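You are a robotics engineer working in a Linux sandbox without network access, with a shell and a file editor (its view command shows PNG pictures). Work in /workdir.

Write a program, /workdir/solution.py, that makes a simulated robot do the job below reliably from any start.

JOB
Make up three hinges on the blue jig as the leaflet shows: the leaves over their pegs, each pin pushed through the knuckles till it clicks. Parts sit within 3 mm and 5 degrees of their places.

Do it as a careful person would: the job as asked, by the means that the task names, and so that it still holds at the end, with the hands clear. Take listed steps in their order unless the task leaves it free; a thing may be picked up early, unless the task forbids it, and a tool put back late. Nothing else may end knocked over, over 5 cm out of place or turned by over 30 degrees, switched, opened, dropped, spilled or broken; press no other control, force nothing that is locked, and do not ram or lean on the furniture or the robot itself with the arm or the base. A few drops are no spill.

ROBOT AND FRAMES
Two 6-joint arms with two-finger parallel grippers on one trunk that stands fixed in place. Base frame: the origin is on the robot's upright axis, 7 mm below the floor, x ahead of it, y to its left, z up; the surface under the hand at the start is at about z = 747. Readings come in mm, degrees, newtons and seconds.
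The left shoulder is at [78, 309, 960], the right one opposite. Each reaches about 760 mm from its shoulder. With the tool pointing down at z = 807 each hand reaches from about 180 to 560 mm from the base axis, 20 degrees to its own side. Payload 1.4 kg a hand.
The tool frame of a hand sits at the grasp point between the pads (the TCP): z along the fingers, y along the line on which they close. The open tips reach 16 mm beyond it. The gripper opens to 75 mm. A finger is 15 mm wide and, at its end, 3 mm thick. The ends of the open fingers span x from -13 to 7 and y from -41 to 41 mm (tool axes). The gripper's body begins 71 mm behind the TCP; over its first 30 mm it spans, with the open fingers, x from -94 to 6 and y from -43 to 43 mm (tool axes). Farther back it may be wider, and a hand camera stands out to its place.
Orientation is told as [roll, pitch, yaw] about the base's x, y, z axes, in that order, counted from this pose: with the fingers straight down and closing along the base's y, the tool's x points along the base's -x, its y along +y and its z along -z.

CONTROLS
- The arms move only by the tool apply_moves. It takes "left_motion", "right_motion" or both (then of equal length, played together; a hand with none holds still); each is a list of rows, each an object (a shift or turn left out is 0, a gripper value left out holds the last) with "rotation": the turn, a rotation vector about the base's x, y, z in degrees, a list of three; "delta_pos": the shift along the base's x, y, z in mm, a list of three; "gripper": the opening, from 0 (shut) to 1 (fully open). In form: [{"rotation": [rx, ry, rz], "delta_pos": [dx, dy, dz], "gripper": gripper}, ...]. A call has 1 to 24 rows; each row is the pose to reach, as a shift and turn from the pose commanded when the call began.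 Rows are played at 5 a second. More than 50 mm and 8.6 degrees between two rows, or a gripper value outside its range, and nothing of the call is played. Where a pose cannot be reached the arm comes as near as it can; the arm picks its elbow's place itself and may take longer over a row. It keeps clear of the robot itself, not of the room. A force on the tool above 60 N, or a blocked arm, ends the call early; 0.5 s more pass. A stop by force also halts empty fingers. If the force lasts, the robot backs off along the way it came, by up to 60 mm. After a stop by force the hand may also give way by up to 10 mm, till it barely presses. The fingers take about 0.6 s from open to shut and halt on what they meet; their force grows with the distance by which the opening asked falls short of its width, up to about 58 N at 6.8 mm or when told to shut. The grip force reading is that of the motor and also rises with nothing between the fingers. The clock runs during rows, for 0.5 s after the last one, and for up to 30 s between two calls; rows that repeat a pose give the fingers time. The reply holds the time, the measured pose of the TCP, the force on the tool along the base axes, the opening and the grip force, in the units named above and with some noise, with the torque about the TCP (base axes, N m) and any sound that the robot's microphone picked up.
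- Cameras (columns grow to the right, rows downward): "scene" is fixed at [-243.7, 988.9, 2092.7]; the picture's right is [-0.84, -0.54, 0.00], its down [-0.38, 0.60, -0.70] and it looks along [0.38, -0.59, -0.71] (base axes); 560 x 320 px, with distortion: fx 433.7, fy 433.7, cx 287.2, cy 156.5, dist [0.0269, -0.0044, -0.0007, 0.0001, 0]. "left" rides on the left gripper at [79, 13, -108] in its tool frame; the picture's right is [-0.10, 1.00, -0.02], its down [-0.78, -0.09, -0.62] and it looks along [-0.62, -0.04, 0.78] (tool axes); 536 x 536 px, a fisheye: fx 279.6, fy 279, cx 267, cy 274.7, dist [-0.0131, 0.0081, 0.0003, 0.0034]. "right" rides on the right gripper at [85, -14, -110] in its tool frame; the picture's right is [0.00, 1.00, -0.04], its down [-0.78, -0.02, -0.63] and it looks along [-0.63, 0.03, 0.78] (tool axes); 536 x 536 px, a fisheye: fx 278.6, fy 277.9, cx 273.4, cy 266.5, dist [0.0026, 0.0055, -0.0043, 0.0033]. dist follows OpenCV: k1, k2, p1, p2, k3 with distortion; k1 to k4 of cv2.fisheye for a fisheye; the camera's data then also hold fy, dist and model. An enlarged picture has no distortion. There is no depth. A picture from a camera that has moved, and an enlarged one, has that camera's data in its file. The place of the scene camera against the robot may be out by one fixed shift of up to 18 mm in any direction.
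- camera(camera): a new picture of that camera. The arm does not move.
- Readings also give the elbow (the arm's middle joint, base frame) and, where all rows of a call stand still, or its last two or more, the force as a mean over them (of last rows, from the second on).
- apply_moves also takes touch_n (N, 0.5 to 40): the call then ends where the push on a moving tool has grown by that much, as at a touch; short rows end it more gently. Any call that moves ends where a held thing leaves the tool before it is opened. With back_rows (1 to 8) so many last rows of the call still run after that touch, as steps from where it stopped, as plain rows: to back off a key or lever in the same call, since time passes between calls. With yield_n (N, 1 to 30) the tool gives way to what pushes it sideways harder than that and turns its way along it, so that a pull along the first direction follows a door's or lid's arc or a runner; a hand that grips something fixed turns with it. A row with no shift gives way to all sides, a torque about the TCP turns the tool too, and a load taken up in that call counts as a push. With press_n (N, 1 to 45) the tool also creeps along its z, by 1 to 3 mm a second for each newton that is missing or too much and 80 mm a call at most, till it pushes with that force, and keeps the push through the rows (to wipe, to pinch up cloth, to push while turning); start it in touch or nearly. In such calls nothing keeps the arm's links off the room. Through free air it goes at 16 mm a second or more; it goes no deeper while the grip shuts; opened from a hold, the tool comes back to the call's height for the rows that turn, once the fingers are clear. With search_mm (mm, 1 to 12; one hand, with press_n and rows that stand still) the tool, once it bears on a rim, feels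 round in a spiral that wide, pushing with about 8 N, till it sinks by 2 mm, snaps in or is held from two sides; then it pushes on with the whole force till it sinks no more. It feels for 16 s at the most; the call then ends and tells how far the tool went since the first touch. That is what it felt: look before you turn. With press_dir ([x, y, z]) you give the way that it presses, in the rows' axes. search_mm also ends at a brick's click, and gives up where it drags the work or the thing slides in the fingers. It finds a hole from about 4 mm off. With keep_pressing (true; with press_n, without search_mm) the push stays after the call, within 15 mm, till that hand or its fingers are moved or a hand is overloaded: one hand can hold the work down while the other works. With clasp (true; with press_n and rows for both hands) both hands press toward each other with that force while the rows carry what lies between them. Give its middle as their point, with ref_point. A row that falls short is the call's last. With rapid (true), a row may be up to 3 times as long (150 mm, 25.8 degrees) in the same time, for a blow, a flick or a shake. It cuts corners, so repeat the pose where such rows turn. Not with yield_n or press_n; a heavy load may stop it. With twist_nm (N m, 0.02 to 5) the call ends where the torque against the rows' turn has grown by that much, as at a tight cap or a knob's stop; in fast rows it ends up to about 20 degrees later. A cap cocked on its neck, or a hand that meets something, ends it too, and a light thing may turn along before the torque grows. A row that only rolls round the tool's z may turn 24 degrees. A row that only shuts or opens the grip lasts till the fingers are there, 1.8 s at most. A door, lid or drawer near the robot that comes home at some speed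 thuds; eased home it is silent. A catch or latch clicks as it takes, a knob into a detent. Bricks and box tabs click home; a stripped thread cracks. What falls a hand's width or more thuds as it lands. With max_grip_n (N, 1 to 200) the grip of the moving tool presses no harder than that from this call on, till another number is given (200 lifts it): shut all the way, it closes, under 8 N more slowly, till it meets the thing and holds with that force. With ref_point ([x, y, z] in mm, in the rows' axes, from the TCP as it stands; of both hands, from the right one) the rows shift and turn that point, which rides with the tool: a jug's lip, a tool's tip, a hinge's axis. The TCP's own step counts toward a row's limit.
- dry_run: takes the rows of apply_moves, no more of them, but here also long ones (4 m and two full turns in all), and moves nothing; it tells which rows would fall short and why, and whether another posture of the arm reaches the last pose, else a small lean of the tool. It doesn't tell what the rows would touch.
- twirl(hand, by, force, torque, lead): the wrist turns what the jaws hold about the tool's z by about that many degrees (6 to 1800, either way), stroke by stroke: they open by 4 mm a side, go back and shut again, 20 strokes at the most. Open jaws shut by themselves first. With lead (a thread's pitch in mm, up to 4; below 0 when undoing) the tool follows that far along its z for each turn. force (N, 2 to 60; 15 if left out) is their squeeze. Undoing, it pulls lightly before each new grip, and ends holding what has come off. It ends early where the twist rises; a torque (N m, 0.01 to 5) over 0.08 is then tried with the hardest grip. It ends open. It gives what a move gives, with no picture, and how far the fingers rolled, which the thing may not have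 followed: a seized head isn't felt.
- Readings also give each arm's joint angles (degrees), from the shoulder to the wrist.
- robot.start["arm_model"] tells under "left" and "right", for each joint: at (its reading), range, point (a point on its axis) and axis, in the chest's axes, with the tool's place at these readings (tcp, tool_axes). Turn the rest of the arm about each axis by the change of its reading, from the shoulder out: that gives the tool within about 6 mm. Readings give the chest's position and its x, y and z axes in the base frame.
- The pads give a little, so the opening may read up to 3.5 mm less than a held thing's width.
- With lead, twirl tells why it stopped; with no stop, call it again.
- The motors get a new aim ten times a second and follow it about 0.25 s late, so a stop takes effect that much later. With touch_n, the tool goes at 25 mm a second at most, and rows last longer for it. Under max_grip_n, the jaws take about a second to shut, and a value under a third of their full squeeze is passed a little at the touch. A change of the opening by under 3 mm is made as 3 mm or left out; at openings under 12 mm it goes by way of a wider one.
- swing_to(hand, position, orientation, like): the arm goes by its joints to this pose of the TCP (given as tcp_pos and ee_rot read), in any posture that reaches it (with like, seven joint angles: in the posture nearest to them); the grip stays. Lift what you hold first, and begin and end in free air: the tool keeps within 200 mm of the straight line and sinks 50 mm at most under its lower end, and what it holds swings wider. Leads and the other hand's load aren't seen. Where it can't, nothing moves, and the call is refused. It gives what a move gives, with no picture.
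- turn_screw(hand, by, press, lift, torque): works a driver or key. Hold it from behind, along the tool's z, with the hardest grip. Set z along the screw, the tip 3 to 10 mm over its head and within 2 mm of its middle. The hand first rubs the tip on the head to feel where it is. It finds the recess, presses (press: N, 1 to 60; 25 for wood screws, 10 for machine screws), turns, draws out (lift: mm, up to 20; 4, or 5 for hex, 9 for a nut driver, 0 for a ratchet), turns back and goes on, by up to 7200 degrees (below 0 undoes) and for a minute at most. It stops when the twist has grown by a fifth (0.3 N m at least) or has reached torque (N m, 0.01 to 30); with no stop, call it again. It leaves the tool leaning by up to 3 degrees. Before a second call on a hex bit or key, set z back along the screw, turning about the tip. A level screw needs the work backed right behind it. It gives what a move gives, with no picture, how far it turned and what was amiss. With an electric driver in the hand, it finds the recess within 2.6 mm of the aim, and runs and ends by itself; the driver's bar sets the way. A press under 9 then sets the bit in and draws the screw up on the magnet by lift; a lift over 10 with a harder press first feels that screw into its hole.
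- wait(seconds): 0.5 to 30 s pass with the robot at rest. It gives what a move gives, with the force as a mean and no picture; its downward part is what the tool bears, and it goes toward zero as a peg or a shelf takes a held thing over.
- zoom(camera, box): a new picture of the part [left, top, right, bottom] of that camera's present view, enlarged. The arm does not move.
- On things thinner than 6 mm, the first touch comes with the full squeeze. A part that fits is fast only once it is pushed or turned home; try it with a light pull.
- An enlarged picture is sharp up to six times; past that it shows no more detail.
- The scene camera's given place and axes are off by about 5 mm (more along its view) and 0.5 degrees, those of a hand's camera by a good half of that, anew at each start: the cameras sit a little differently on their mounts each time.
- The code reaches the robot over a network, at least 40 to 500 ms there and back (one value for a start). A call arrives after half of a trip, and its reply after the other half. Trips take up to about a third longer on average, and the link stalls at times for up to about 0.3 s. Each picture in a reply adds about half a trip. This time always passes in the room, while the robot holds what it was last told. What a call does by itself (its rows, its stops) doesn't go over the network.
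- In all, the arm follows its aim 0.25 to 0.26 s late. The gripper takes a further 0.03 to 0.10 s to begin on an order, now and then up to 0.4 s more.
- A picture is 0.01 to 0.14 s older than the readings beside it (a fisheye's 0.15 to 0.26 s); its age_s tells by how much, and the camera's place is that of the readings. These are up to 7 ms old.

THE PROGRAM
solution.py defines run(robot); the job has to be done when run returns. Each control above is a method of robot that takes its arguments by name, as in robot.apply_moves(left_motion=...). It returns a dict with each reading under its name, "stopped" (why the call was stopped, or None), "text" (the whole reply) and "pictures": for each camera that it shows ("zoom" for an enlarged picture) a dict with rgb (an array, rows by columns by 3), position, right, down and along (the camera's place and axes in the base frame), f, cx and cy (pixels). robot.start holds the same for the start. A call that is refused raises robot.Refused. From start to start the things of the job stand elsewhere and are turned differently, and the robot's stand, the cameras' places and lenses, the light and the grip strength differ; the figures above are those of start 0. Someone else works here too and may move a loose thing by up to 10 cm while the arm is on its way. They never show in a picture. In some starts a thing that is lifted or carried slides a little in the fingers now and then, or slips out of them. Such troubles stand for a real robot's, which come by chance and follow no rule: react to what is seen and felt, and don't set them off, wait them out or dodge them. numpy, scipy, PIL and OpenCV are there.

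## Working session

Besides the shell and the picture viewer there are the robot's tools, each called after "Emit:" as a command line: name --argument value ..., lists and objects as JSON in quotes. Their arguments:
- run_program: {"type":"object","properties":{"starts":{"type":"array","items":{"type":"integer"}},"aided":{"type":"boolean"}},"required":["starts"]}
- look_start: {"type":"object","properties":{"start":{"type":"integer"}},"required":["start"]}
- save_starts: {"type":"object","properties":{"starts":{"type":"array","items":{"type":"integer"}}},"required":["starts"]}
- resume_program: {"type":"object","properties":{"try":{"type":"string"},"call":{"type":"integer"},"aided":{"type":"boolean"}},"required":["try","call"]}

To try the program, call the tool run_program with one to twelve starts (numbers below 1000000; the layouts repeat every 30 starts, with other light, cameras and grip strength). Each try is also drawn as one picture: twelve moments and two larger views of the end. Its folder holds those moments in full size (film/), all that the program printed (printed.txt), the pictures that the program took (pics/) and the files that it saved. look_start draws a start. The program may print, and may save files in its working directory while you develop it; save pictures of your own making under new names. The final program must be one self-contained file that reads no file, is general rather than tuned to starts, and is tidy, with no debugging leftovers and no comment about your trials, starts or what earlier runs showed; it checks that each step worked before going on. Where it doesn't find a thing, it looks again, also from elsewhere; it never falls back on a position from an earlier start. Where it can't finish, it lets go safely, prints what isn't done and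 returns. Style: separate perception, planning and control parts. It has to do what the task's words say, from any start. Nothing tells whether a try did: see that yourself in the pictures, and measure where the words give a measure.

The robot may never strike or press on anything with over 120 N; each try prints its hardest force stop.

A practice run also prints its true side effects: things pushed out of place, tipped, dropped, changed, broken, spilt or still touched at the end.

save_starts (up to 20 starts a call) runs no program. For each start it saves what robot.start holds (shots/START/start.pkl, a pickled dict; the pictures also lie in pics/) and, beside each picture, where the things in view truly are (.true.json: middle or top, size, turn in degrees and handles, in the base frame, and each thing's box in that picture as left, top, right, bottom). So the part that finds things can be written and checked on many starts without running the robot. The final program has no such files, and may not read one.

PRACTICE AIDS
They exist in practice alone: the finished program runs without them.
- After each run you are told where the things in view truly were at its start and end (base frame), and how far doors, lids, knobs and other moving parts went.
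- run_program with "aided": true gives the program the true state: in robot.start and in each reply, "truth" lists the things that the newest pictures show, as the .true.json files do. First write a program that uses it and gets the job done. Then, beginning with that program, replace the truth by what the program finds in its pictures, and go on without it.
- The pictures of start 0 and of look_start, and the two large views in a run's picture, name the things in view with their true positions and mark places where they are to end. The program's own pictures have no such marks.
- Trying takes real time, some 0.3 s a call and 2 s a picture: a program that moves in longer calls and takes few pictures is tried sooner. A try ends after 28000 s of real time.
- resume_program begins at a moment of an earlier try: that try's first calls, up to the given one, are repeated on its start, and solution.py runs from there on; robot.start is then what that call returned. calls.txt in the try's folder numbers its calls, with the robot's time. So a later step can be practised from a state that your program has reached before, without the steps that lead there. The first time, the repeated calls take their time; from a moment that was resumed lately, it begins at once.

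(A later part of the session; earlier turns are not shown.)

Emit:
run_program --starts '[0,4,7,8,9,10]' --aided true

```text
start 0: the program ran to its end; ended at 609 s after 433 calls; force stops 0; side effects: none; picture: runs/013_start0/film.png
truly, at the start (base frame, mm): two-knuckle leaf middle [534.0, -256.0, 766.0], turned -93.0 degrees; one-knuckle leaf middle [530.0, 253.0, 766.0], turned -100.0 degrees; two-knuckle leaf middle [518.0, 323.0, 766.0], turned -83.0 degrees; one-knuckle leaf middle [554.0, -342.0, 766.0], turned -78.0 degrees; two-knuckle leaf middle [541.0, 184.0, 766.0], turned -89.0 degrees; one-knuckle leaf middle [555.0, -411.0, 766.0], turned -93.0 degrees; hinge pin middle [436.0, -270.0, 766.0], turned -89.0 degrees; hinge pin middle [437.0, -312.0, 766.0], turned -89.0 degrees; hinge pin middle [438.0, -354.0, 766.0], turned -89.0 degrees
truly, at the end (base frame, mm): two-knuckle leaf middle [503.0, -123.0, 777.0], turned -89.0 degrees; one-knuckle leaf middle [499.0, 43.0, 777.0], turned -89.0 degrees; two-knuckle leaf middle [499.0, 72.0, 777.0], turned -88.0 degrees; one-knuckle leaf middle [503.0, -153.0, 777.0], turned -89.0 degrees; two-knuckle leaf middle [500.0, -26.0, 777.0], turned -89.0 degrees; one-knuckle leaf middle [501.0, -56.0, 777.0], turned -89.0 degrees; hinge pin middle [496.0, -138.0, 777.0], turned -89.0 degrees; hinge pin middle [492.0, 57.0, 777.0], turned -89.0 degrees; hinge pin middle [494.0, -41.0, 777.0], turned -88.0 degrees
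Trying again: the hinge pin does not lie where it was seen

start 4: the program ran to its end; ended at 1217 s after 807 calls; force stops 0; side effects: none; picture: runs/013_start4/film.png
truly, at the start (base frame, mm): two-knuckle leaf middle [628.0, 279.0, 766.0], turned -101.0 degrees; one-knuckle leaf middle [512.0, -300.0, 766.0], turned -101.0 degrees; two-knuckle leaf middle [591.0, 207.0, 766.0], turned -85.0 degrees; one-knuckle leaf middle [498.0, -371.0, 766.0], turned -101.0 degrees; two-knuckle leaf middle [595.0, 134.0, 766.0], turned -96.0 degrees; one-knuckle leaf middle [484.0, -441.0, 766.0], turned -101.0 degrees; hinge pin middle [399.0, -283.0, 766.0], turned -101.0 degrees; hinge pin middle [391.0, -324.0, 766.0], turned -101.0 degrees; hinge pin middle [383.0, -364.0, 766.0], turned -101.0 degrees
truly, at the end (base frame, mm): two-knuckle leaf middle [515.0, -58.0, 777.0], turned -101.0 degrees; one-knuckle leaf middle [490.0, -183.0, 777.0], turned -101.0 degrees; two-knuckle leaf middle [496.0, -154.0, 777.0], turned -100.0 degrees; one-knuckle leaf middle [509.0, -87.0, 777.0], turned -101.0 degrees; two-knuckle leaf middle [534.0, 38.0, 777.0], turned -101.0 degrees; one-knuckle leaf middle [528.0, 9.0, 777.0], turned -101.0 degrees; hinge pin middle [524.0, 25.0, 777.0], turned -101.0 degrees; hinge pin middle [505.0, -71.0, 777.0], turned -102.0 degrees; hinge pin middle [488.0, -157.0, 777.0], turned -100.0 degrees
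Trying again: the hinge pin does not lie where it was seen
Trying again: the hinge pin does not lie where it was seen
Trying again: the hinge pin does not lie where it was seen
Trying again: the hinge pin does not lie where it was seen
Trying again: the hinge pin does not lie where it was seen
Trying again: the hinge pin does not lie where it was seen
Trying again: the hinge pin does not lie where it was seen
Trying again: the hinge pin does not lie where it was seen
Trying again: the hinge pin does not lie where it was seen
Trying again: the hinge pin does not lie where it was seen
Trying again: the hinge pin does not lie where it was seen
Trying again: the hinge pin does not lie where it was seen
Trying again: the hinge pin does not lie where it was seen
Trying again: the hinge pin does not lie where it was seen
Trying again: the hinge pin does not lie where it was seen
Trying again: the hinge pin does not lie where it was seen
Trying again: the hinge pin does not lie where it was seen
Trying again: the hinge pin does not lie where it was seen
Trying again: the hinge pin does not lie where it was seen
Trying again: the hinge pin does not lie where it was seen
Trying again: the hinge pin does not lie where it was seen
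Trying again: the hinge pin does not lie where it was seen
Trying again: the jig does not look as it should
Trying again: the jig does not look as it should
Trying again: the jig does not look as it should
Trying again: stopped in row 6 (left hand): the held thing left the tool; the commanded po
Trying again: the hinge pin does not lie where it was seen
Trying again: stopped in row 5 (right hand): the arm was blocked; the commanded pose is no
Trying again: the hinge pin does not lie where it was seen
Not done: the hinge pin of the right hinge

start 7: the program ran to its end; ended at 641 s after 450 calls; force stops 0; side effects: none; picture: runs/013_start7/film.png
truly, at the start (base frame, mm): two-knuckle leaf middle [580.0, 214.0, 749.0], turned -98.0 degrees; one-knuckle leaf middle [536.0, -364.0, 749.0], turned -94.0 degrees; two-knuckle leaf middle [569.0, 153.0, 749.0], turned -94.0 degrees; one-knuckle leaf middle [543.0, -429.0, 749.0], turned -85.0 degrees; two-knuckle leaf middle [574.0, 90.0, 749.0], turned -96.0 degrees; one-knuckle leaf middle [527.0, -508.0, 749.0], turned -94.0 degrees; hinge pin middle [421.0, -359.0, 750.0], turned -94.0 degrees; hinge pin middle [418.0, -404.0, 750.0], turned -94.0 degrees; hinge pin middle [416.0, -448.0, 750.0], turned -94.0 degrees
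truly, at the end (base frame, mm): two-knuckle leaf middle [513.0, -19.0, 762.0], turned -94.0 degrees; one-knuckle leaf middle [504.0, -154.0, 762.0], turned -93.0 degrees; two-knuckle leaf middle [500.0, -226.0, 762.0], turned -94.0 degrees; one-knuckle leaf middle [497.0, -258.0, 762.0], turned -93.0 degrees; two-knuckle leaf middle [506.0, -123.0, 762.0], turned -94.0 degrees; one-knuckle leaf middle [511.0, -51.0, 762.0], turned -93.0 degrees; hinge pin middle [504.0, -34.0, 762.0], turned -94.0 degrees; hinge pin middle [498.0, -138.0, 762.0], turned -94.0 degrees; hinge pin middle [492.0, -242.0, 762.0], turned -93.0 degrees
Trying again: the hinge pin does not lie where it was seen

start 8: the program ran to its end; ended at 590 s after 440 calls; force stops 0; side effects: none; picture: runs/013_start8/film.png
truly, at the start (base frame, mm): two-knuckle leaf middle [624.0, -131.0, 750.0], turned -67.0 degrees; one-knuckle leaf middle [514.0, 433.0, 750.0], turned -97.0 degrees; two-knuckle leaf middle [530.0, 361.0, 750.0], turned -77.0 degrees; one-knuckle leaf middle [647.0, -206.0, 750.0], turned -89.0 degrees; two-knuckle leaf middle [534.0, 292.0, 750.0], turned -78.0 degrees; one-knuckle leaf middle [660.0, -284.0, 750.0], turned -78.0 degrees; hinge pin middle [517.0, -169.0, 751.0], turned -78.0 degrees; hinge pin middle [527.0, -214.0, 751.0], turned -78.0 degrees; hinge pin middle [536.0, -259.0, 751.0], turned -78.0 degrees
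truly, at the end (base frame, mm): two-knuckle leaf middle [556.0, -24.0, 763.0], turned -78.0 degrees; one-knuckle leaf middle [518.0, 154.0, 763.0], turned -78.0 degrees; two-knuckle leaf middle [511.0, 185.0, 763.0], turned -78.0 degrees; one-knuckle leaf middle [564.0, -55.0, 763.0], turned -78.0 degrees; two-knuckle leaf middle [534.0, 81.0, 763.0], turned -78.0 degrees; one-knuckle leaf middle [541.0, 49.0, 763.0], turned -78.0 degrees; hinge pin middle [530.0, 63.0, 763.0], turned -78.0 degrees; hinge pin middle [507.0, 168.0, 763.0], turned -78.0 degrees; hinge pin middle [553.0, -41.0, 763.0], turned -78.0 degrees

start 9: the program ran to its end; ended at 837 s after 577 calls; force stops 0; side effects: none; picture: runs/013_start9/film.png
truly, at the start (base frame, mm): two-knuckle leaf middle [497.0, 329.0, 764.0], turned -78.0 degrees; one-knuckle leaf middle [534.0, 199.0, 764.0], turned -85.0 degrees; two-knuckle leaf middle [523.0, 260.0, 764.0], turned -83.0 degrees; one-knuckle leaf middle [636.0, -318.0, 764.0], turned -78.0 degrees; two-knuckle leaf middle [645.0, -398.0, 764.0], turned -70.0 degrees; one-knuckle leaf middle [624.0, -236.0, 764.0], turned -91.0 degrees; hinge pin middle [509.0, -273.0, 765.0], turned -78.0 degrees; hinge pin middle [519.0, -318.0, 765.0], turned -78.0 degrees; hinge pin middle [528.0, -361.0, 765.0], turned -78.0 degrees
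truly, at the end (base frame, mm): two-knuckle leaf middle [527.0, -23.0, 777.0], turned -77.0 degrees; one-knuckle leaf middle [512.0, 48.0, 777.0], turned -78.0 degrees; two-knuckle leaf middle [505.0, 80.0, 777.0], turned -78.0 degrees; one-knuckle leaf middle [556.0, -157.0, 777.0], turned -78.0 degrees; two-knuckle leaf middle [549.0, -127.0, 777.0], turned -78.0 degrees; one-knuckle leaf middle [534.0, -55.0, 777.0], turned -78.0 degrees; hinge pin middle [545.0, -144.0, 777.0], turned -78.0 degrees; hinge pin middle [524.0, -41.0, 777.0], turned -77.0 degrees; hinge pin middle [501.0, 62.0, 777.0], turned -78.0 degrees
Trying again: the hinge pin does not lie where it was seen
Trying again: the hinge pin does not lie where it was seen
Trying again: the hinge pin is not seen in the hand
Trying again: the hinge pin does not lie where it was seen
Trying again: the hinge pin is not seen in the hand
Trying again: the hinge pin does not lie where it was seen
Trying again: the hinge pin is not seen in the hand
Trying again: the hinge pin is not seen in the hand
Trying again: the hinge pin is not seen in the hand
Trying again: the hinge pin is not seen in the hand

start 10: the program ran to its end; ended at 1670 s after 1227 calls; force stops 0; side effects: none; picture: runs/013_start10/film.png
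truly, at the start (base frame, mm): two-knuckle leaf middle [644.0, -328.0, 756.0], turned -69.0 degrees; one-knuckle leaf middle [641.0, -234.0, 756.0], turned -90.0 degrees; two-knuckle leaf middle [553.0, 258.0, 756.0], turned -87.0 degrees; one-knuckle leaf middle [532.0, 348.0, 756.0], turned -95.0 degrees; two-knuckle leaf middle [553.0, 189.0, 756.0], turned -80.0 degrees; one-knuckle leaf middle [657.0, -392.0, 756.0], turned -80.0 degrees; hinge pin middle [520.0, -274.0, 756.0], turned -80.0 degrees; hinge pin middle [527.0, -316.0, 756.0], turned -80.0 degrees; hinge pin middle [528.0, -351.0, 756.0], turned -78.0 degrees
truly, at the end (base frame, mm): two-knuckle leaf middle [563.0, -123.0, 768.0], turned -80.0 degrees; one-knuckle leaf middle [569.0, -153.0, 768.0], turned -80.0 degrees; two-knuckle leaf middle [528.0, 76.0, 768.0], turned -80.0 degrees; one-knuckle leaf middle [533.0, 46.0, 768.0], turned -80.0 degrees; two-knuckle leaf middle [546.0, -23.0, 768.0], turned -79.0 degrees; one-knuckle leaf middle [551.0, -54.0, 768.0], turned -80.0 degrees; hinge pin middle [580.0, -20.0, 767.0], turned -84.0 degrees; hinge pin middle [509.0, -46.0, 767.0], turned -80.0 degrees; hinge pin middle [497.0, -29.0, 761.0], turned 129.0 degrees
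ying again: stopped in row 5 (right hand): the arm was blocked; the commanded pose is no
Trying again: stopped in row 5 (right hand): the arm was blocked (hand on something outsid
Trying again: the fingers do not close on the hinge pin
Trying again: the hinge pin has moved
Trying again: stopped in row 5 (right hand): the arm was blocked; the commanded pose is no
Trying again: the hinge pin does not lie where it was seen
Trying again: the hinge pin does not lie where it was seen
Trying again: the hinge pin does not lie where it was seen
Trying again: the hinge pin does not lie where it was seen
Trying again: the hinge pin does not lie where it was seen
Trying again: the hinge pin does not lie where it was seen
Trying again: the hinge pin does not lie where it was seen
Trying again: the hinge pin does not lie where it was seen
Trying again: the hinge pin does not lie where it was seen
Trying again: the hinge pin does not lie where it was seen
Trying again: the hinge pin does not lie where it was seen
Trying again: the hinge pin does not lie where it was seen
Trying again: the hinge pin does not lie where it was seen
Trying again: the hinge pin does not lie where it was seen
Trying again: the hinge pin does not lie where it was seen
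Trying again: the hinge pin does not lie where it was seen
Trying again: the hinge pin does not lie where it was seen
Trying again: the hinge pin does not lie where it was seen
Trying again: the hinge pin does not lie where it was seen
Trying again: the hinge pin does not lie where it was seen
Trying again: the hinge pin does not lie where it was seen
Trying again: the hinge pin does not lie where it was seen
Trying again: the hinge pin does not lie where it was seen
Trying again: the hinge pin does not lie where it was seen
Trying again: the hinge pin does not lie where it was seen
Trying again: the hinge pin does not lie where it was seen
Trying again: the hinge pin does not lie where it was seen
Trying again: the hinge pin does not lie where it was seen
Trying again: the hinge pin does not lie where it was seen
Trying again: the hinge pin does not lie where it was seen
Trying again: the hinge pin does not lie where it was seen
Trying again: the hinge pin does not lie where it was seen
Trying again: the hinge pin does not lie where it was seen
Trying again: the hinge pin does not lie where it was seen
Not done: the hinge pin of the left hinge
Not done: the hinge pin of the middle hinge
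Not done: the hinge pin of the right hinge
```

```bash
cd /workdir && ls && wc -l src/*.py && cat src/80_job.py
```

```text
dev
pics
runs
shots
solution.py
src
start0
tools
   16 src/00_head.py
  106 src/10_geom.py
  142 src/20_solids.py
   94 src/30_parts.py
  202 src/40_view.py
   59 src/45_calib.py
  121 src/50_find.py
  173 src/60_plan.py
  112 src/70_arm.py
  142 src/75_scout.py
  251 src/80_job.py
 1418 total
# ======================================================================================
# Control: the job
# ======================================================================================

MOST_LEGS = 45
MOST_PUSH = 38.0  # N
HOLD_DOWN = 0.2  # the share of the push that keeps the hinge down on its pegs
NUDGES = [(0, 0), (0, 0), (0.6, 0), (-0.6, 0), (0, 0.6), (0, -0.6), (1.1, 0), (-1.1, 0)]  # of the aim, try by try


def offset(seat, T):
    """Shift and turn of T from the seat, in the seat's axes."""
    return step_between(np.eye(4), inv(seat) @ T)


class Fitter(Scout):
    """Takes the parts to the jig and fits them."""

    def __init__(self, robot):
        super().__init__(robot)
        self.routes = {}
        self.kind, self.hold = None, None  # what is being fitted, and its pose in the tool's frame while held
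        self.last_place = None  # where a part went missing

    @property
    def held(self):
        return Part(self.kind, self.arm.tool @ self.hold, self.scale)

    def carry(self, T, pace, **push):
        """Move the held part to the pose T."""
        self.arm.move(T @ inv(self.hold), pace=pace, **push)

    def view_held(self, also=()):
        """Measure how the part lies in the hand, and return the picture."""
        if self.arm.gap < 3:
            raise Mishap(f"the {self.kind} has slipped out of the hand")
        sight = self.arm.look(np.r_[self.held.corners, np.reshape(also, (-1, 3))])
        fits = []
        for slack in (CLOSE_SLACK[self.kind], SLIP_SLACK[self.kind]):
            fits.append(sight.fit(SHAPES[self.kind], self.held.pose, slack, rounds=3))
            if fits[-1].score > CLEAR_FIT:
                break
        fit = max(fits, key=lambda fit: fit.score)
        if fit.score < FAIR_FIT:
            raise Mishap(f"the {self.kind} is not seen in the hand")
        self.hold = inv(self.arm.tool) @ fit.pose
        return sight

    def approach(self, T):
        """Bring the held part to T, near the jig, and return the jig's rough pose as seen from there."""
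        self.travel(T @ inv(self.hold))
        jig = self.locate_jig(self.arm.look(), self.calibration.jig, (3, 4, 3, 0.7, 0.7, 0.7, 0), [self.held])
        return self.calibration.jig if jig is None else jig

    def line_up(self, station, jig):
        """Measure the held part and the jig in one picture, and return the jig's pose."""
        sight = self.view_held(self.round_station(station, jig))
        jig = self.locate_jig(sight, jig, JIG_SLACK, [self.held])
        if jig is None:
            raise Mishap("the jig does not look as it should")
        return jig

    # ----- taking up and laying down

    def pick(self, part, grasp):
        self.use(grasp.side)
        arm = self.arm
        self.travel(shift(z=HOVER) @ part.pose @ grasp.tool)
        self.bench.loose.remove(part)
        seen = identify(arm.look(part.corners), part)
        if not seen or not seen.is_like(part):
            if seen and not self.bench.knows(seen):
                self.bench.loose.append(seen)
            raise Mishap(f"the {part.kind} does not lie where it was seen")
        arm.opening = grasp.width + 9
        for rise in (0.0, 1.2, -1.0, 2.0):
            arm.move(shift(z=14) @ seen.pose @ grasp.tool, pace=12)
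            arm.settle(shift(z=14) @ seen.pose @ grasp.tool, (1.5, 1.5, 2), tries=3)
            fit = arm.look(seen.corners).fit(SHAPES[seen.kind], seen.pose, CLOSE_SLACK[seen.kind], rounds=3)
            if fit.score < FAIR_FIT:
                raise Mishap(f"the {part.kind} has moved")
            seen.pose = fit.pose
            T = shift(z=rise) @ seen.pose @ grasp.tool
            arm.move(T, pace=5)
            arm.settle(T, (1.5, 1.5, 0.6), tries=5)
            arm.grip(0.0)
            if abs(arm.gap - grasp.width + 1.3) < 1.8:
                self.hold = inv(arm.tool) @ seen.pose
                arm.move(shift(z=25) @ arm.tool, pace=8)
                self.view_held()
                return
            arm.grip(max(arm.gap, grasp.width) + 9)
        raise Mishap(f"the fingers do not close on the {part.kind}")

    def let_go(self):
        self.hold = None
        self.arm.grip(min(FULL_GAP, max(self.arm.gap, 8) + 8))
        self.arm.move(shift(z=HOVER - 10) @ self.arm.tool, pace=10)

    def lay_down(self, T):
        """Lay the held part on the table."""
        self.travel(shift(z=15) @ T @ inv(self.hold))
        self.view_held()
        self.lower(T)

    def lower(self, T):
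        """Lower the held part till it rests near T, and let go of it."""
        for height in range(3, -14, -2):
            self.carry(shift(z=height) @ T, 4)
            if self.held.pose[2, 3] - T[2, 3] - height > 3.5:
                break
        self.bench.loose.append(self.held)
        self.let_go()

    # ----- the leaves

    def place_leaf(self, station):
        """Put the held leaf over its pegs."""
        clear = (2 * KNUCKLE if self.kind == ONE else PEG_HEIGHT) * self.scale
        jig = self.approach(shift(z=32) @ self.bench.seat(self.kind, station))
        for nudge in NUDGES:
            self.carry(shift(z=clear + 5) @ self.bench.seat(self.kind, station, jig), 8)
            jig = self.line_up(station, jig)
            seat = self.bench.seat(self.kind, station, jig)
            self.arm.settle(seat @ shift(*nudge, clear + 1.5) @ inv(self.hold), (0.5, 0.5, 1.0))
            self.carry(seat @ shift(*nudge, clear - 5), 2)
            if offset(seat, self.held.pose)[2] < clear - 1.5:
                self.carry(seat @ shift(z=0.5), 2)
                if offset(seat, self.held.pose)[2] < PEG_HEIGHT * self.scale - 2:
                    self.let_go()
                    self.inspect(station, jig)
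                    return
        raise Mishap(f"the {self.kind} does not go over its pegs")

    # ----- the pins

    def place_pin(self, station):
        """Feed the held pin into the knuckles as far as it goes freely, then push it home."""
        length = PIN_LENGTH * self.scale
        jig = self.approach(self.bench.seat(PIN, station) @ shift(-length - 12, 0, 25))
        for up, across in NUDGES:
            self.carry(self.bench.seat(PIN, station, jig) @ shift(-length - 9), 6)
            jig = self.line_up(station, jig)
            seat = self.bench.seat(PIN, station, jig)
            self.arm.settle(seat @ shift(-length - 4, across, up) @ inv(self.hold), (1.5, 0.6, 0.6),
                            point=apply(self.hold, (length, 0, 0)))
            self.carry(seat @ shift(-length + 4, across, up), 2)
            self.carry(seat @ shift(-length + 17), 3)
            if offset(seat, self.held.pose)[0] > -length + 11:
                self.push_pin(station, jig)
                return
        self.carry(self.bench.seat(PIN, station, jig) @ shift(-length - 12), 6)
        raise Mishap("the pin does not find the bore")

    def push_pin(self, station, jig):
        """Push the held pin along the bore with a slowly growing force till it clicks, and let go."""
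        arm, unloaded = self.arm, self.bench.seat(PIN, station, jig)
        seat, loaded, arm.clicked, arm.trim = unloaded, jig, False, np.zeros(6)
        x = offset(seat, self.held.pose)[0]
        force, viewed = 0.0, (x, 0.0)
        try:
            for _ in range(120):
                if arm.clicked or force > MOST_PUSH:
                    break
                push = seat[:3, :3] @ (force, 0.0, -HOLD_DOWN * force)
                self.carry(seat @ shift(x + 3), 2, force=push, point=apply(self.hold, (-x, 0, 0)))
                gone = offset(seat, self.held.pose)[0] - x
                print("   push", round(force, 1), offset(seat, self.held.pose).round(1))
                force = max(0.0, force + 0.16 * (4 - gone))
                if abs(x + gone - viewed[0]) > 12 or abs(force - viewed[1]) > 2.4:
                    sight = arm.look(self.round_station(station, loaded))
                    seen = self.locate_jig(sight, loaded, 2 * np.array(JIG_SLACK), [self.held])
                    loaded, viewed = loaded if seen is None else seen, (x + gone, force)
                    seat = self.bench.seat(PIN, station, loaded)
                    print("   seen", offset(seat, self.held.pose).round(1))
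                x = offset(seat, self.held.pose)[0]
            self.carry(unloaded @ shift(min(x, 0.0)), 10)
        finally:
            self.let_go()
        self.inspect(station, jig)

    # ----- checking

    def inspect(self, station, jig):
        """Check that the part just fitted at this station is in its place."""
        self.arm.grip(FULL_GAP)
        sight = self.arm.look(self.round_station(station, jig))
        expected = self.bench.seated(self.kind, station, jig)
        seen = self.locate_jig(sight, jig, JIG_SLACK, [expected])
        jig = jig if seen is None else seen
        seat = self.bench.seat(self.kind, station, jig)
        others = [self.bench.seated(kind, station, jig) for kind in STEPS if (kind, station) in self.bench.fitted]
        fit = sight.fit(SHAPES[self.kind], seat, SEATED_SLACK[self.kind], others, rounds=3)
        print("   seated?", round(fit.score, 2), offset(seat, fit.pose).round(1))
        if fit.score < POOR_FIT or np.abs(offset(seat, fit.pose)).max() > 2.0:
            raise Mishap(f"the {self.kind} of the {station} hinge is not in its place")
        self.bench.fitted.add((self.kind, station))

    def recover(self):
        """After a mishap, get the hand empty and clear of everything."""
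        self.last_place = self.arm.tool[:3, 3]
        if self.hold is not None and self.arm.gap > 3:
            stop = self.routes[self.kind].nearest_stop(self.held.pose, self.hold, self.arm.side)
            self.travel(shift(z=15) @ stop @ inv(self.hold))
            self.lower(stop)
        elif self.hold is not None or self.arm.tool[2, 3] < self.calibration.jig[2, 3] + 20:
            self.let_go()

    # ----- the steps of the leaflet

    def next_leg(self):
        """Move one part of the present kind onward; False if none can be."""
        if self.kind not in self.routes:
            self.routes[self.kind] = Routes(self.kind, self.bench)
        self.search([self.kind], self.last_place)
        leg = self.routes[self.kind].next_leg()
        if leg is None:
            return False
        part, station, grasp, stop = leg
        self.pick(part, grasp)
        if stop is not None:
            self.lay_down(stop)
        elif self.kind == PIN:
            self.place_pin(station)
        else:
            self.place_leaf(station)
        return True

    def assemble(self):
        for _ in range(MOST_LEGS):
            self.kind = next((kind for kind in STEPS if self.bench.vacant(kind)), None)
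            try:
                if self.kind is None or not self.next_leg():
                    return
            except Mishap as mishap:
                print(f"Trying again: {mishap}")
                self.recover()


def run(robot):
    fitter = Fitter(robot)
    try:
        fitter.survey()
        fitter.assemble()
    except Mishap as mishap:
        print(f"Giving up: {mishap}")
    for side in SIDES:
        fitter.park(side)
    for kind in STEPS:
        for station in fitter.bench.vacant(kind):
            print(f"Not done: the {kind} of the {station} hinge")
```

```bash
cd /workdir && cat src/70_arm.py src/75_scout.py
```

```text
# ======================================================================================
# Control: one arm
# ======================================================================================

LAG = np.array([0.1, 0.28, 0.12, 0.08, 0.1, 0.1])  # friction holds each joint back by this
STIFFNESS = np.array([80.0, 80.0, 80.0, 10.0, 10.0, 10.0])  # N m per radian
MOST_ROWS = 24


class Mishap(Exception):
    """A step did not turn out as it should."""


class Arm:
    """One arm with its gripper and camera.  Poses asked for and told are true ones, not readings."""

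    def __init__(self, robot, side, calibration):
        self.robot, self.side, self.calibration, self.clicked = robot, side, calibration, False
        self.note(robot.start)
        self.command, self.opening, self.trim = self.reading, FULL_GAP, np.zeros(6)
        self.lens = Picture(robot.start["pictures"][side])
        calibration.mounts[side] = inv(self.lens.read_pose) @ self.reading

    @property
    def tool(self):
        return self.calibration.true(self.reading, self.side)

    @property
    def mount(self):
        return self.calibration.mounts[self.side]

    def note(self, reply):
        turned = Rotation.from_euler("xyz", reply[f"{self.side}_ee_rot"], degrees=True).as_matrix()
        self.reading = pose(turned @ FINGERS_DOWN, reply[f"{self.side}_tcp_pos"])
        self.gap = reply[f"{self.side}_finger_gap"]

    def call(self, control, **arguments):
        try:
            reply = control(**arguments)
        except self.robot.Refused as refusal:
            raise Mishap(f"a call was refused: {refusal}") from refusal
        self.clicked |= bool(re.search("heard:.*(snap|click)", reply["text"]))
        return reply

    def play(self, commands):
        """Send a row for each commanded pose."""
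        for first in range(0, len(commands), MOST_ROWS):
            batch = commands[first:first + MOST_ROWS]
            steps = [step_between(self.command, T).tolist() for T in batch]
            rows = [{"delta_pos": s[:3], "rotation": s[3:], "gripper": float(self.opening / FULL_GAP)} for s in steps]
            reply = self.call(self.robot.apply_moves, **{f"{self.side}_motion": rows})
            self.note(reply)
            self.command = batch[-1]
            if reply["stopped"] or "out of reach" in reply["text"]:
                self.command, self.trim = self.reading, np.zeros(6)
                if reply["stopped"]:
                    raise Mishap(reply["stopped"])
                return

    def give(self, q, force, point):
        """By how much the joints give when a point of the tool pushes with this force."""
        here = apply(forward(q, self.side), point)
        levers = [(apply(forward(q + step, self.side), point) - here) / np.radians(0.1) for step in 0.1 * np.eye(6)]
        return np.degrees(np.dot(levers, force) / 1000 / STIFFNESS)

    def move(self, *waypoints, pace=30.0, force=(0, 0, 0), point=(0, 0, 0)):
        """Go through the tool poses at some mm a row, aiming past the last by the joints' lag and give."""
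        wanted = [self.calibration.reading(T, self.side) for T in waypoints]
        goal = joints(wanted[-1], self.side)
        way = goal - joints(([self.reading] + wanted)[-2], self.side)
        wanted[-1] = forward(goal + self.trim + LAG * np.tanh(way / 0.2) + self.give(goal, force, point), self.side)
        rows = [T for A, B in zip([self.command] + wanted, wanted) for T in glide(A, B, pace)]
        self.play(rows + rows[-1:])

    def settle(self, T, tolerance, tries=8, point=(0, 0, 0)):
        """Correct the pose till a point of the tool is within the tolerance (x, y, z) of its aim."""
        goal = joints(self.calibration.reading(T, self.side), self.side)
        for _ in range(tries):
            if (np.abs(apply(T, point) - apply(self.tool, point)) < tolerance).all():
                return
            self.move(T, pace=4.0)
            self.trim = np.clip(0.8 * self.trim + 0.3 * (goal - joints(self.reading, self.side)), -0.4, 0.4)

    def travel(self, T, height):
        """Go to T, by way of the given height unless it lies straight above or below; True if it got there."""
        ends = self.tool, T
        over = [shift(z=max(0.0, height - end[2, 3])) @ end for end in ends]
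        near = np.linalg.norm((T - ends[0])[:2, 3]) < 12 and np.linalg.norm(step_between(*ends)[3:]) < 10
        self.trim = np.zeros(6)
        self.move(*[top for top, end in zip(over, ends) if not near and end[2, 3] < height - 5], T)
        astray = step_between(self.command, self.reading)
        if np.linalg.norm(astray[:3]) > 9 or np.linalg.norm(astray[3:]) > 2.2:
            self.command = self.reading
        if np.linalg.norm(self.tool[:3, 3] - T[:3, 3]) > 8:
            self.move(T)
        return np.linalg.norm(self.tool[:3, 3] - T[:3, 3]) < 12

    def grip(self, opening):
        self.opening = opening
        self.play([self.command] * 3)

    def look(self, points=None):
        """A picture from the hand's camera, enlarged round the given points if there are any."""
        camera = self.tool @ inv(self.mount)
        if points is None:
            data = self.call(self.robot.camera, camera=self.side)["pictures"][self.side]
        else:
            frame = self.lens.frame(apply(inv(camera), points))
            data = self.call(self.robot.zoom, camera=self.side, box=frame)["pictures"]["zoom"]
        return Sight(Picture(data), camera, (hand_shape(self.gap), self.mount, 1.2), self.calibration.scale)


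# ======================================================================================
# Control: getting about and looking round
# ======================================================================================

TABLE_GUESS = 750.0
TRAVEL_HEIGHT = 46.0  # of the grasp point above the pads

# Looks are (position, yaw, pitch) of the left hand, mirrored for the right: the first in the
# base frame, the others about the jig or about the place where something went missing.
FIRST_LOOKS = [((450, 150, 930), 0, 25), ((420, 0, 950), -15, 20), ((400, 280, 980), 0, 20)]
JIG_LOOKS = [((-90, 60, 130), 0, 12), ((-50, 95, 80), -40, 5), ((-40, 70, 60), 20, 22), ((0, 97, 45), 0, 20),
             ((-10, 0, 50), 0, 22)]
PART_LOOKS = [((10, 310, 100), 0, 15), ((-80, 280, 70), 0, 12)]
FURTHER_LOOKS = [((x, y, 90), 0, 10) for y in (220, 380, 60, 500) for x in (30, -70, -170)]
NEAR_LOOKS = [((0, 0, 100), 0, 12), ((-40, 40, 75), -20, 10), ((25, -30, 80), 15, 15)]


class Scout:
    """Moves the hands about, one at a time, and keeps the bench up to date with what they see."""

    def __init__(self, robot):
        self.bench = Bench()
        self.calibration = self.bench.calibration
        self.arms = {side: Arm(robot, side, self.calibration) for side in SIDES}
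        self.arm = self.arms["left"]

    @property
    def scale(self):
        return self.calibration.scale

    def park(self, side):
        arm, home = self.arms[side], tool_pose((280, 430 * SIDES[side], 960))
        if np.linalg.norm(arm.tool[:3, 3] - home[:3, 3]) > 70:
            arm.travel(home, min(900, arm.tool[2, 3] + 70))

    def use(self, side):
        """Work with the open hand of that side from now on, with the other one out of its way."""
        for other in SIDES.keys() - {side}:
            self.park(other)
        self.arm = self.arms[side]
        self.arm.opening = FULL_GAP

    def sides(self):
        """Both sides, the one in use first."""
        return sorted(SIDES, key=lambda side: side != self.arm.side)

    def travel(self, T):
        if not self.arm.travel(T, self.calibration.jig[2, 3] + TRAVEL_HEIGHT):
            raise Mishap(f"the {self.arm.side} arm did not get where it was sent")

    def go_to_look(self, look, origin):
        (position, yaw, pitch), sign = look, SIDES[self.arm.side]
        T = viewpoint(apply(origin, np.multiply(position, (1, sign, 1))), heading(origin) + sign * yaw, pitch,
                      self.arm.side, self.calibration)
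        if T is not None:
            self.arm.travel(T, T[2, 3])

    def discover_jig(self):
        for look, side in itertools.product(FIRST_LOOKS, SIDES):
            self.use(side)
            self.go_to_look(look, np.eye(4))
            sight = self.arm.look()
            fit = find_jig(sight, TABLE_GUESS)
            if fit:
                self.calibration.add(side, self.arm.reading, inv(sight.camera) @ fit.pose, 0.15)
                return
        raise Mishap("the jig is not to be seen")

    def find_fingers(self):
        """Measure where the camera sits on its hand, from the fingertips over the bare table."""
        arm, fits = self.arm, []
        for y in (95, 20, 170):
            self.go_to_look(((-190, y, 110), 0, 0), self.calibration.jig)
            sight = arm.look(apply(arm.tool, [(0, -40, 8), (0, 40, 8)]))
            fits.append(Fit(sight.picture, hand_shape(FULL_GAP), arm.mount, (3, 2, 4, 0.2, 0.2, 0.2, 0)))
            if fits[-1].score > CLEAR_FIT:
                break
        self.calibration.mounts[arm.side] = max(fits, key=lambda fit: fit.score).pose

    def calibrate(self):
        """Learn the arm's errors by looking at the jig from several postures."""
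        self.find_fingers()
        near_half = list(itertools.product(JIG_X, SIDES[self.arm.side] * np.array([-30, JIG_HALF]), [PAD_FOOT]))
        for look in JIG_LOOKS:
            jig = self.calibration.jig
            self.go_to_look(look, jig)
            sight = self.arm.look()
            fits = [sight.fit(JIG, jig, (5, 6, 4, 1.5, 1.5, 1.5, 2), rounds=3), find_jig(sight, jig[2, 3] + PAD_FOOT)]
            jig = max(filter(None, fits), key=lambda fit: fit.score).pose
            sight = self.arm.look(apply(jig, self.scale * np.array(near_half)))
            fit = sight.fit(JIG, jig, (1, 1, 1, 0.7, 1.5, 0.5, 2), rounds=3)
            if fit.score > FAIR_FIT:
                self.calibration.add(self.arm.side, self.arm.reading, inv(sight.camera) @ fit.pose, 1.0)

    def scan(self, look, origin, kinds):
        """Look for parts of these kinds from one place, and have a closer look at each that is new."""
        self.go_to_look(look, origin)
        sight = self.arm.look()
        below = np.r_[self.arm.tool[:2, 3], self.calibration.jig[2, 3] - 11]
        for pins in sorted({kind == PIN for kind in kinds}):
            for guess in spot_parts(sight, below, 170, pins)[:6]:
                if not self.bench.knows(guess):
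                    part = identify(self.arm.look(guess.corners), guess)
                    if part and abs(part.middle[2] - below[2]) < 35 and not self.bench.knows(part):
                        self.bench.loose.append(part)

    def search(self, kinds, place=None):
        """Look round the given place, then everywhere, till no part of these kinds is missing."""
        looks = []
        if place is not None:
            nearer = min(SIDES, key=lambda side: np.linalg.norm(place - shoulder(side)) - 60 * (side == self.arm.side))
            looks += [(nearer, look, shift(*place[:2], self.calibration.jig[2, 3])) for look in NEAR_LOOKS]
        for group in (PART_LOOKS, FURTHER_LOOKS):
            looks += [(side, look, self.calibration.jig) for side in self.sides() for look in group]
        for side, look, origin in looks:
            if not any(self.bench.missing(kind) for kind in kinds):
                return
            self.use(side)
            self.scan(look, origin, kinds)

    def survey(self):
        self.discover_jig()
        for side in self.sides():
            self.use(side)
            self.calibrate()
        self.search(STEPS)
        self.bench.racks = [part.middle for part in self.bench.loose]

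    def locate_jig(self, sight, guess, slack, covers=()):
        """The jig's pose as this camera sees it from here, or None."""
        for widening in (1, 2.5):
            fit = sight.fit(self.bench.jig_shape(), guess, widening * np.array(slack), covers, rounds=3)
            if fit.score > FAIR_FIT:
                break
        return fit.pose if fit.score > POOR_FIT else None

    def round_station(self, station, jig):
        """Points that frame a station."""
        corners = [(-48, -40, TABLE), (-48, 40, TABLE), (35, -36, 12), (35, 36, 12)]
        return apply(self.bench.seat(TWO, station, jig), self.scale * np.array(corners))
```

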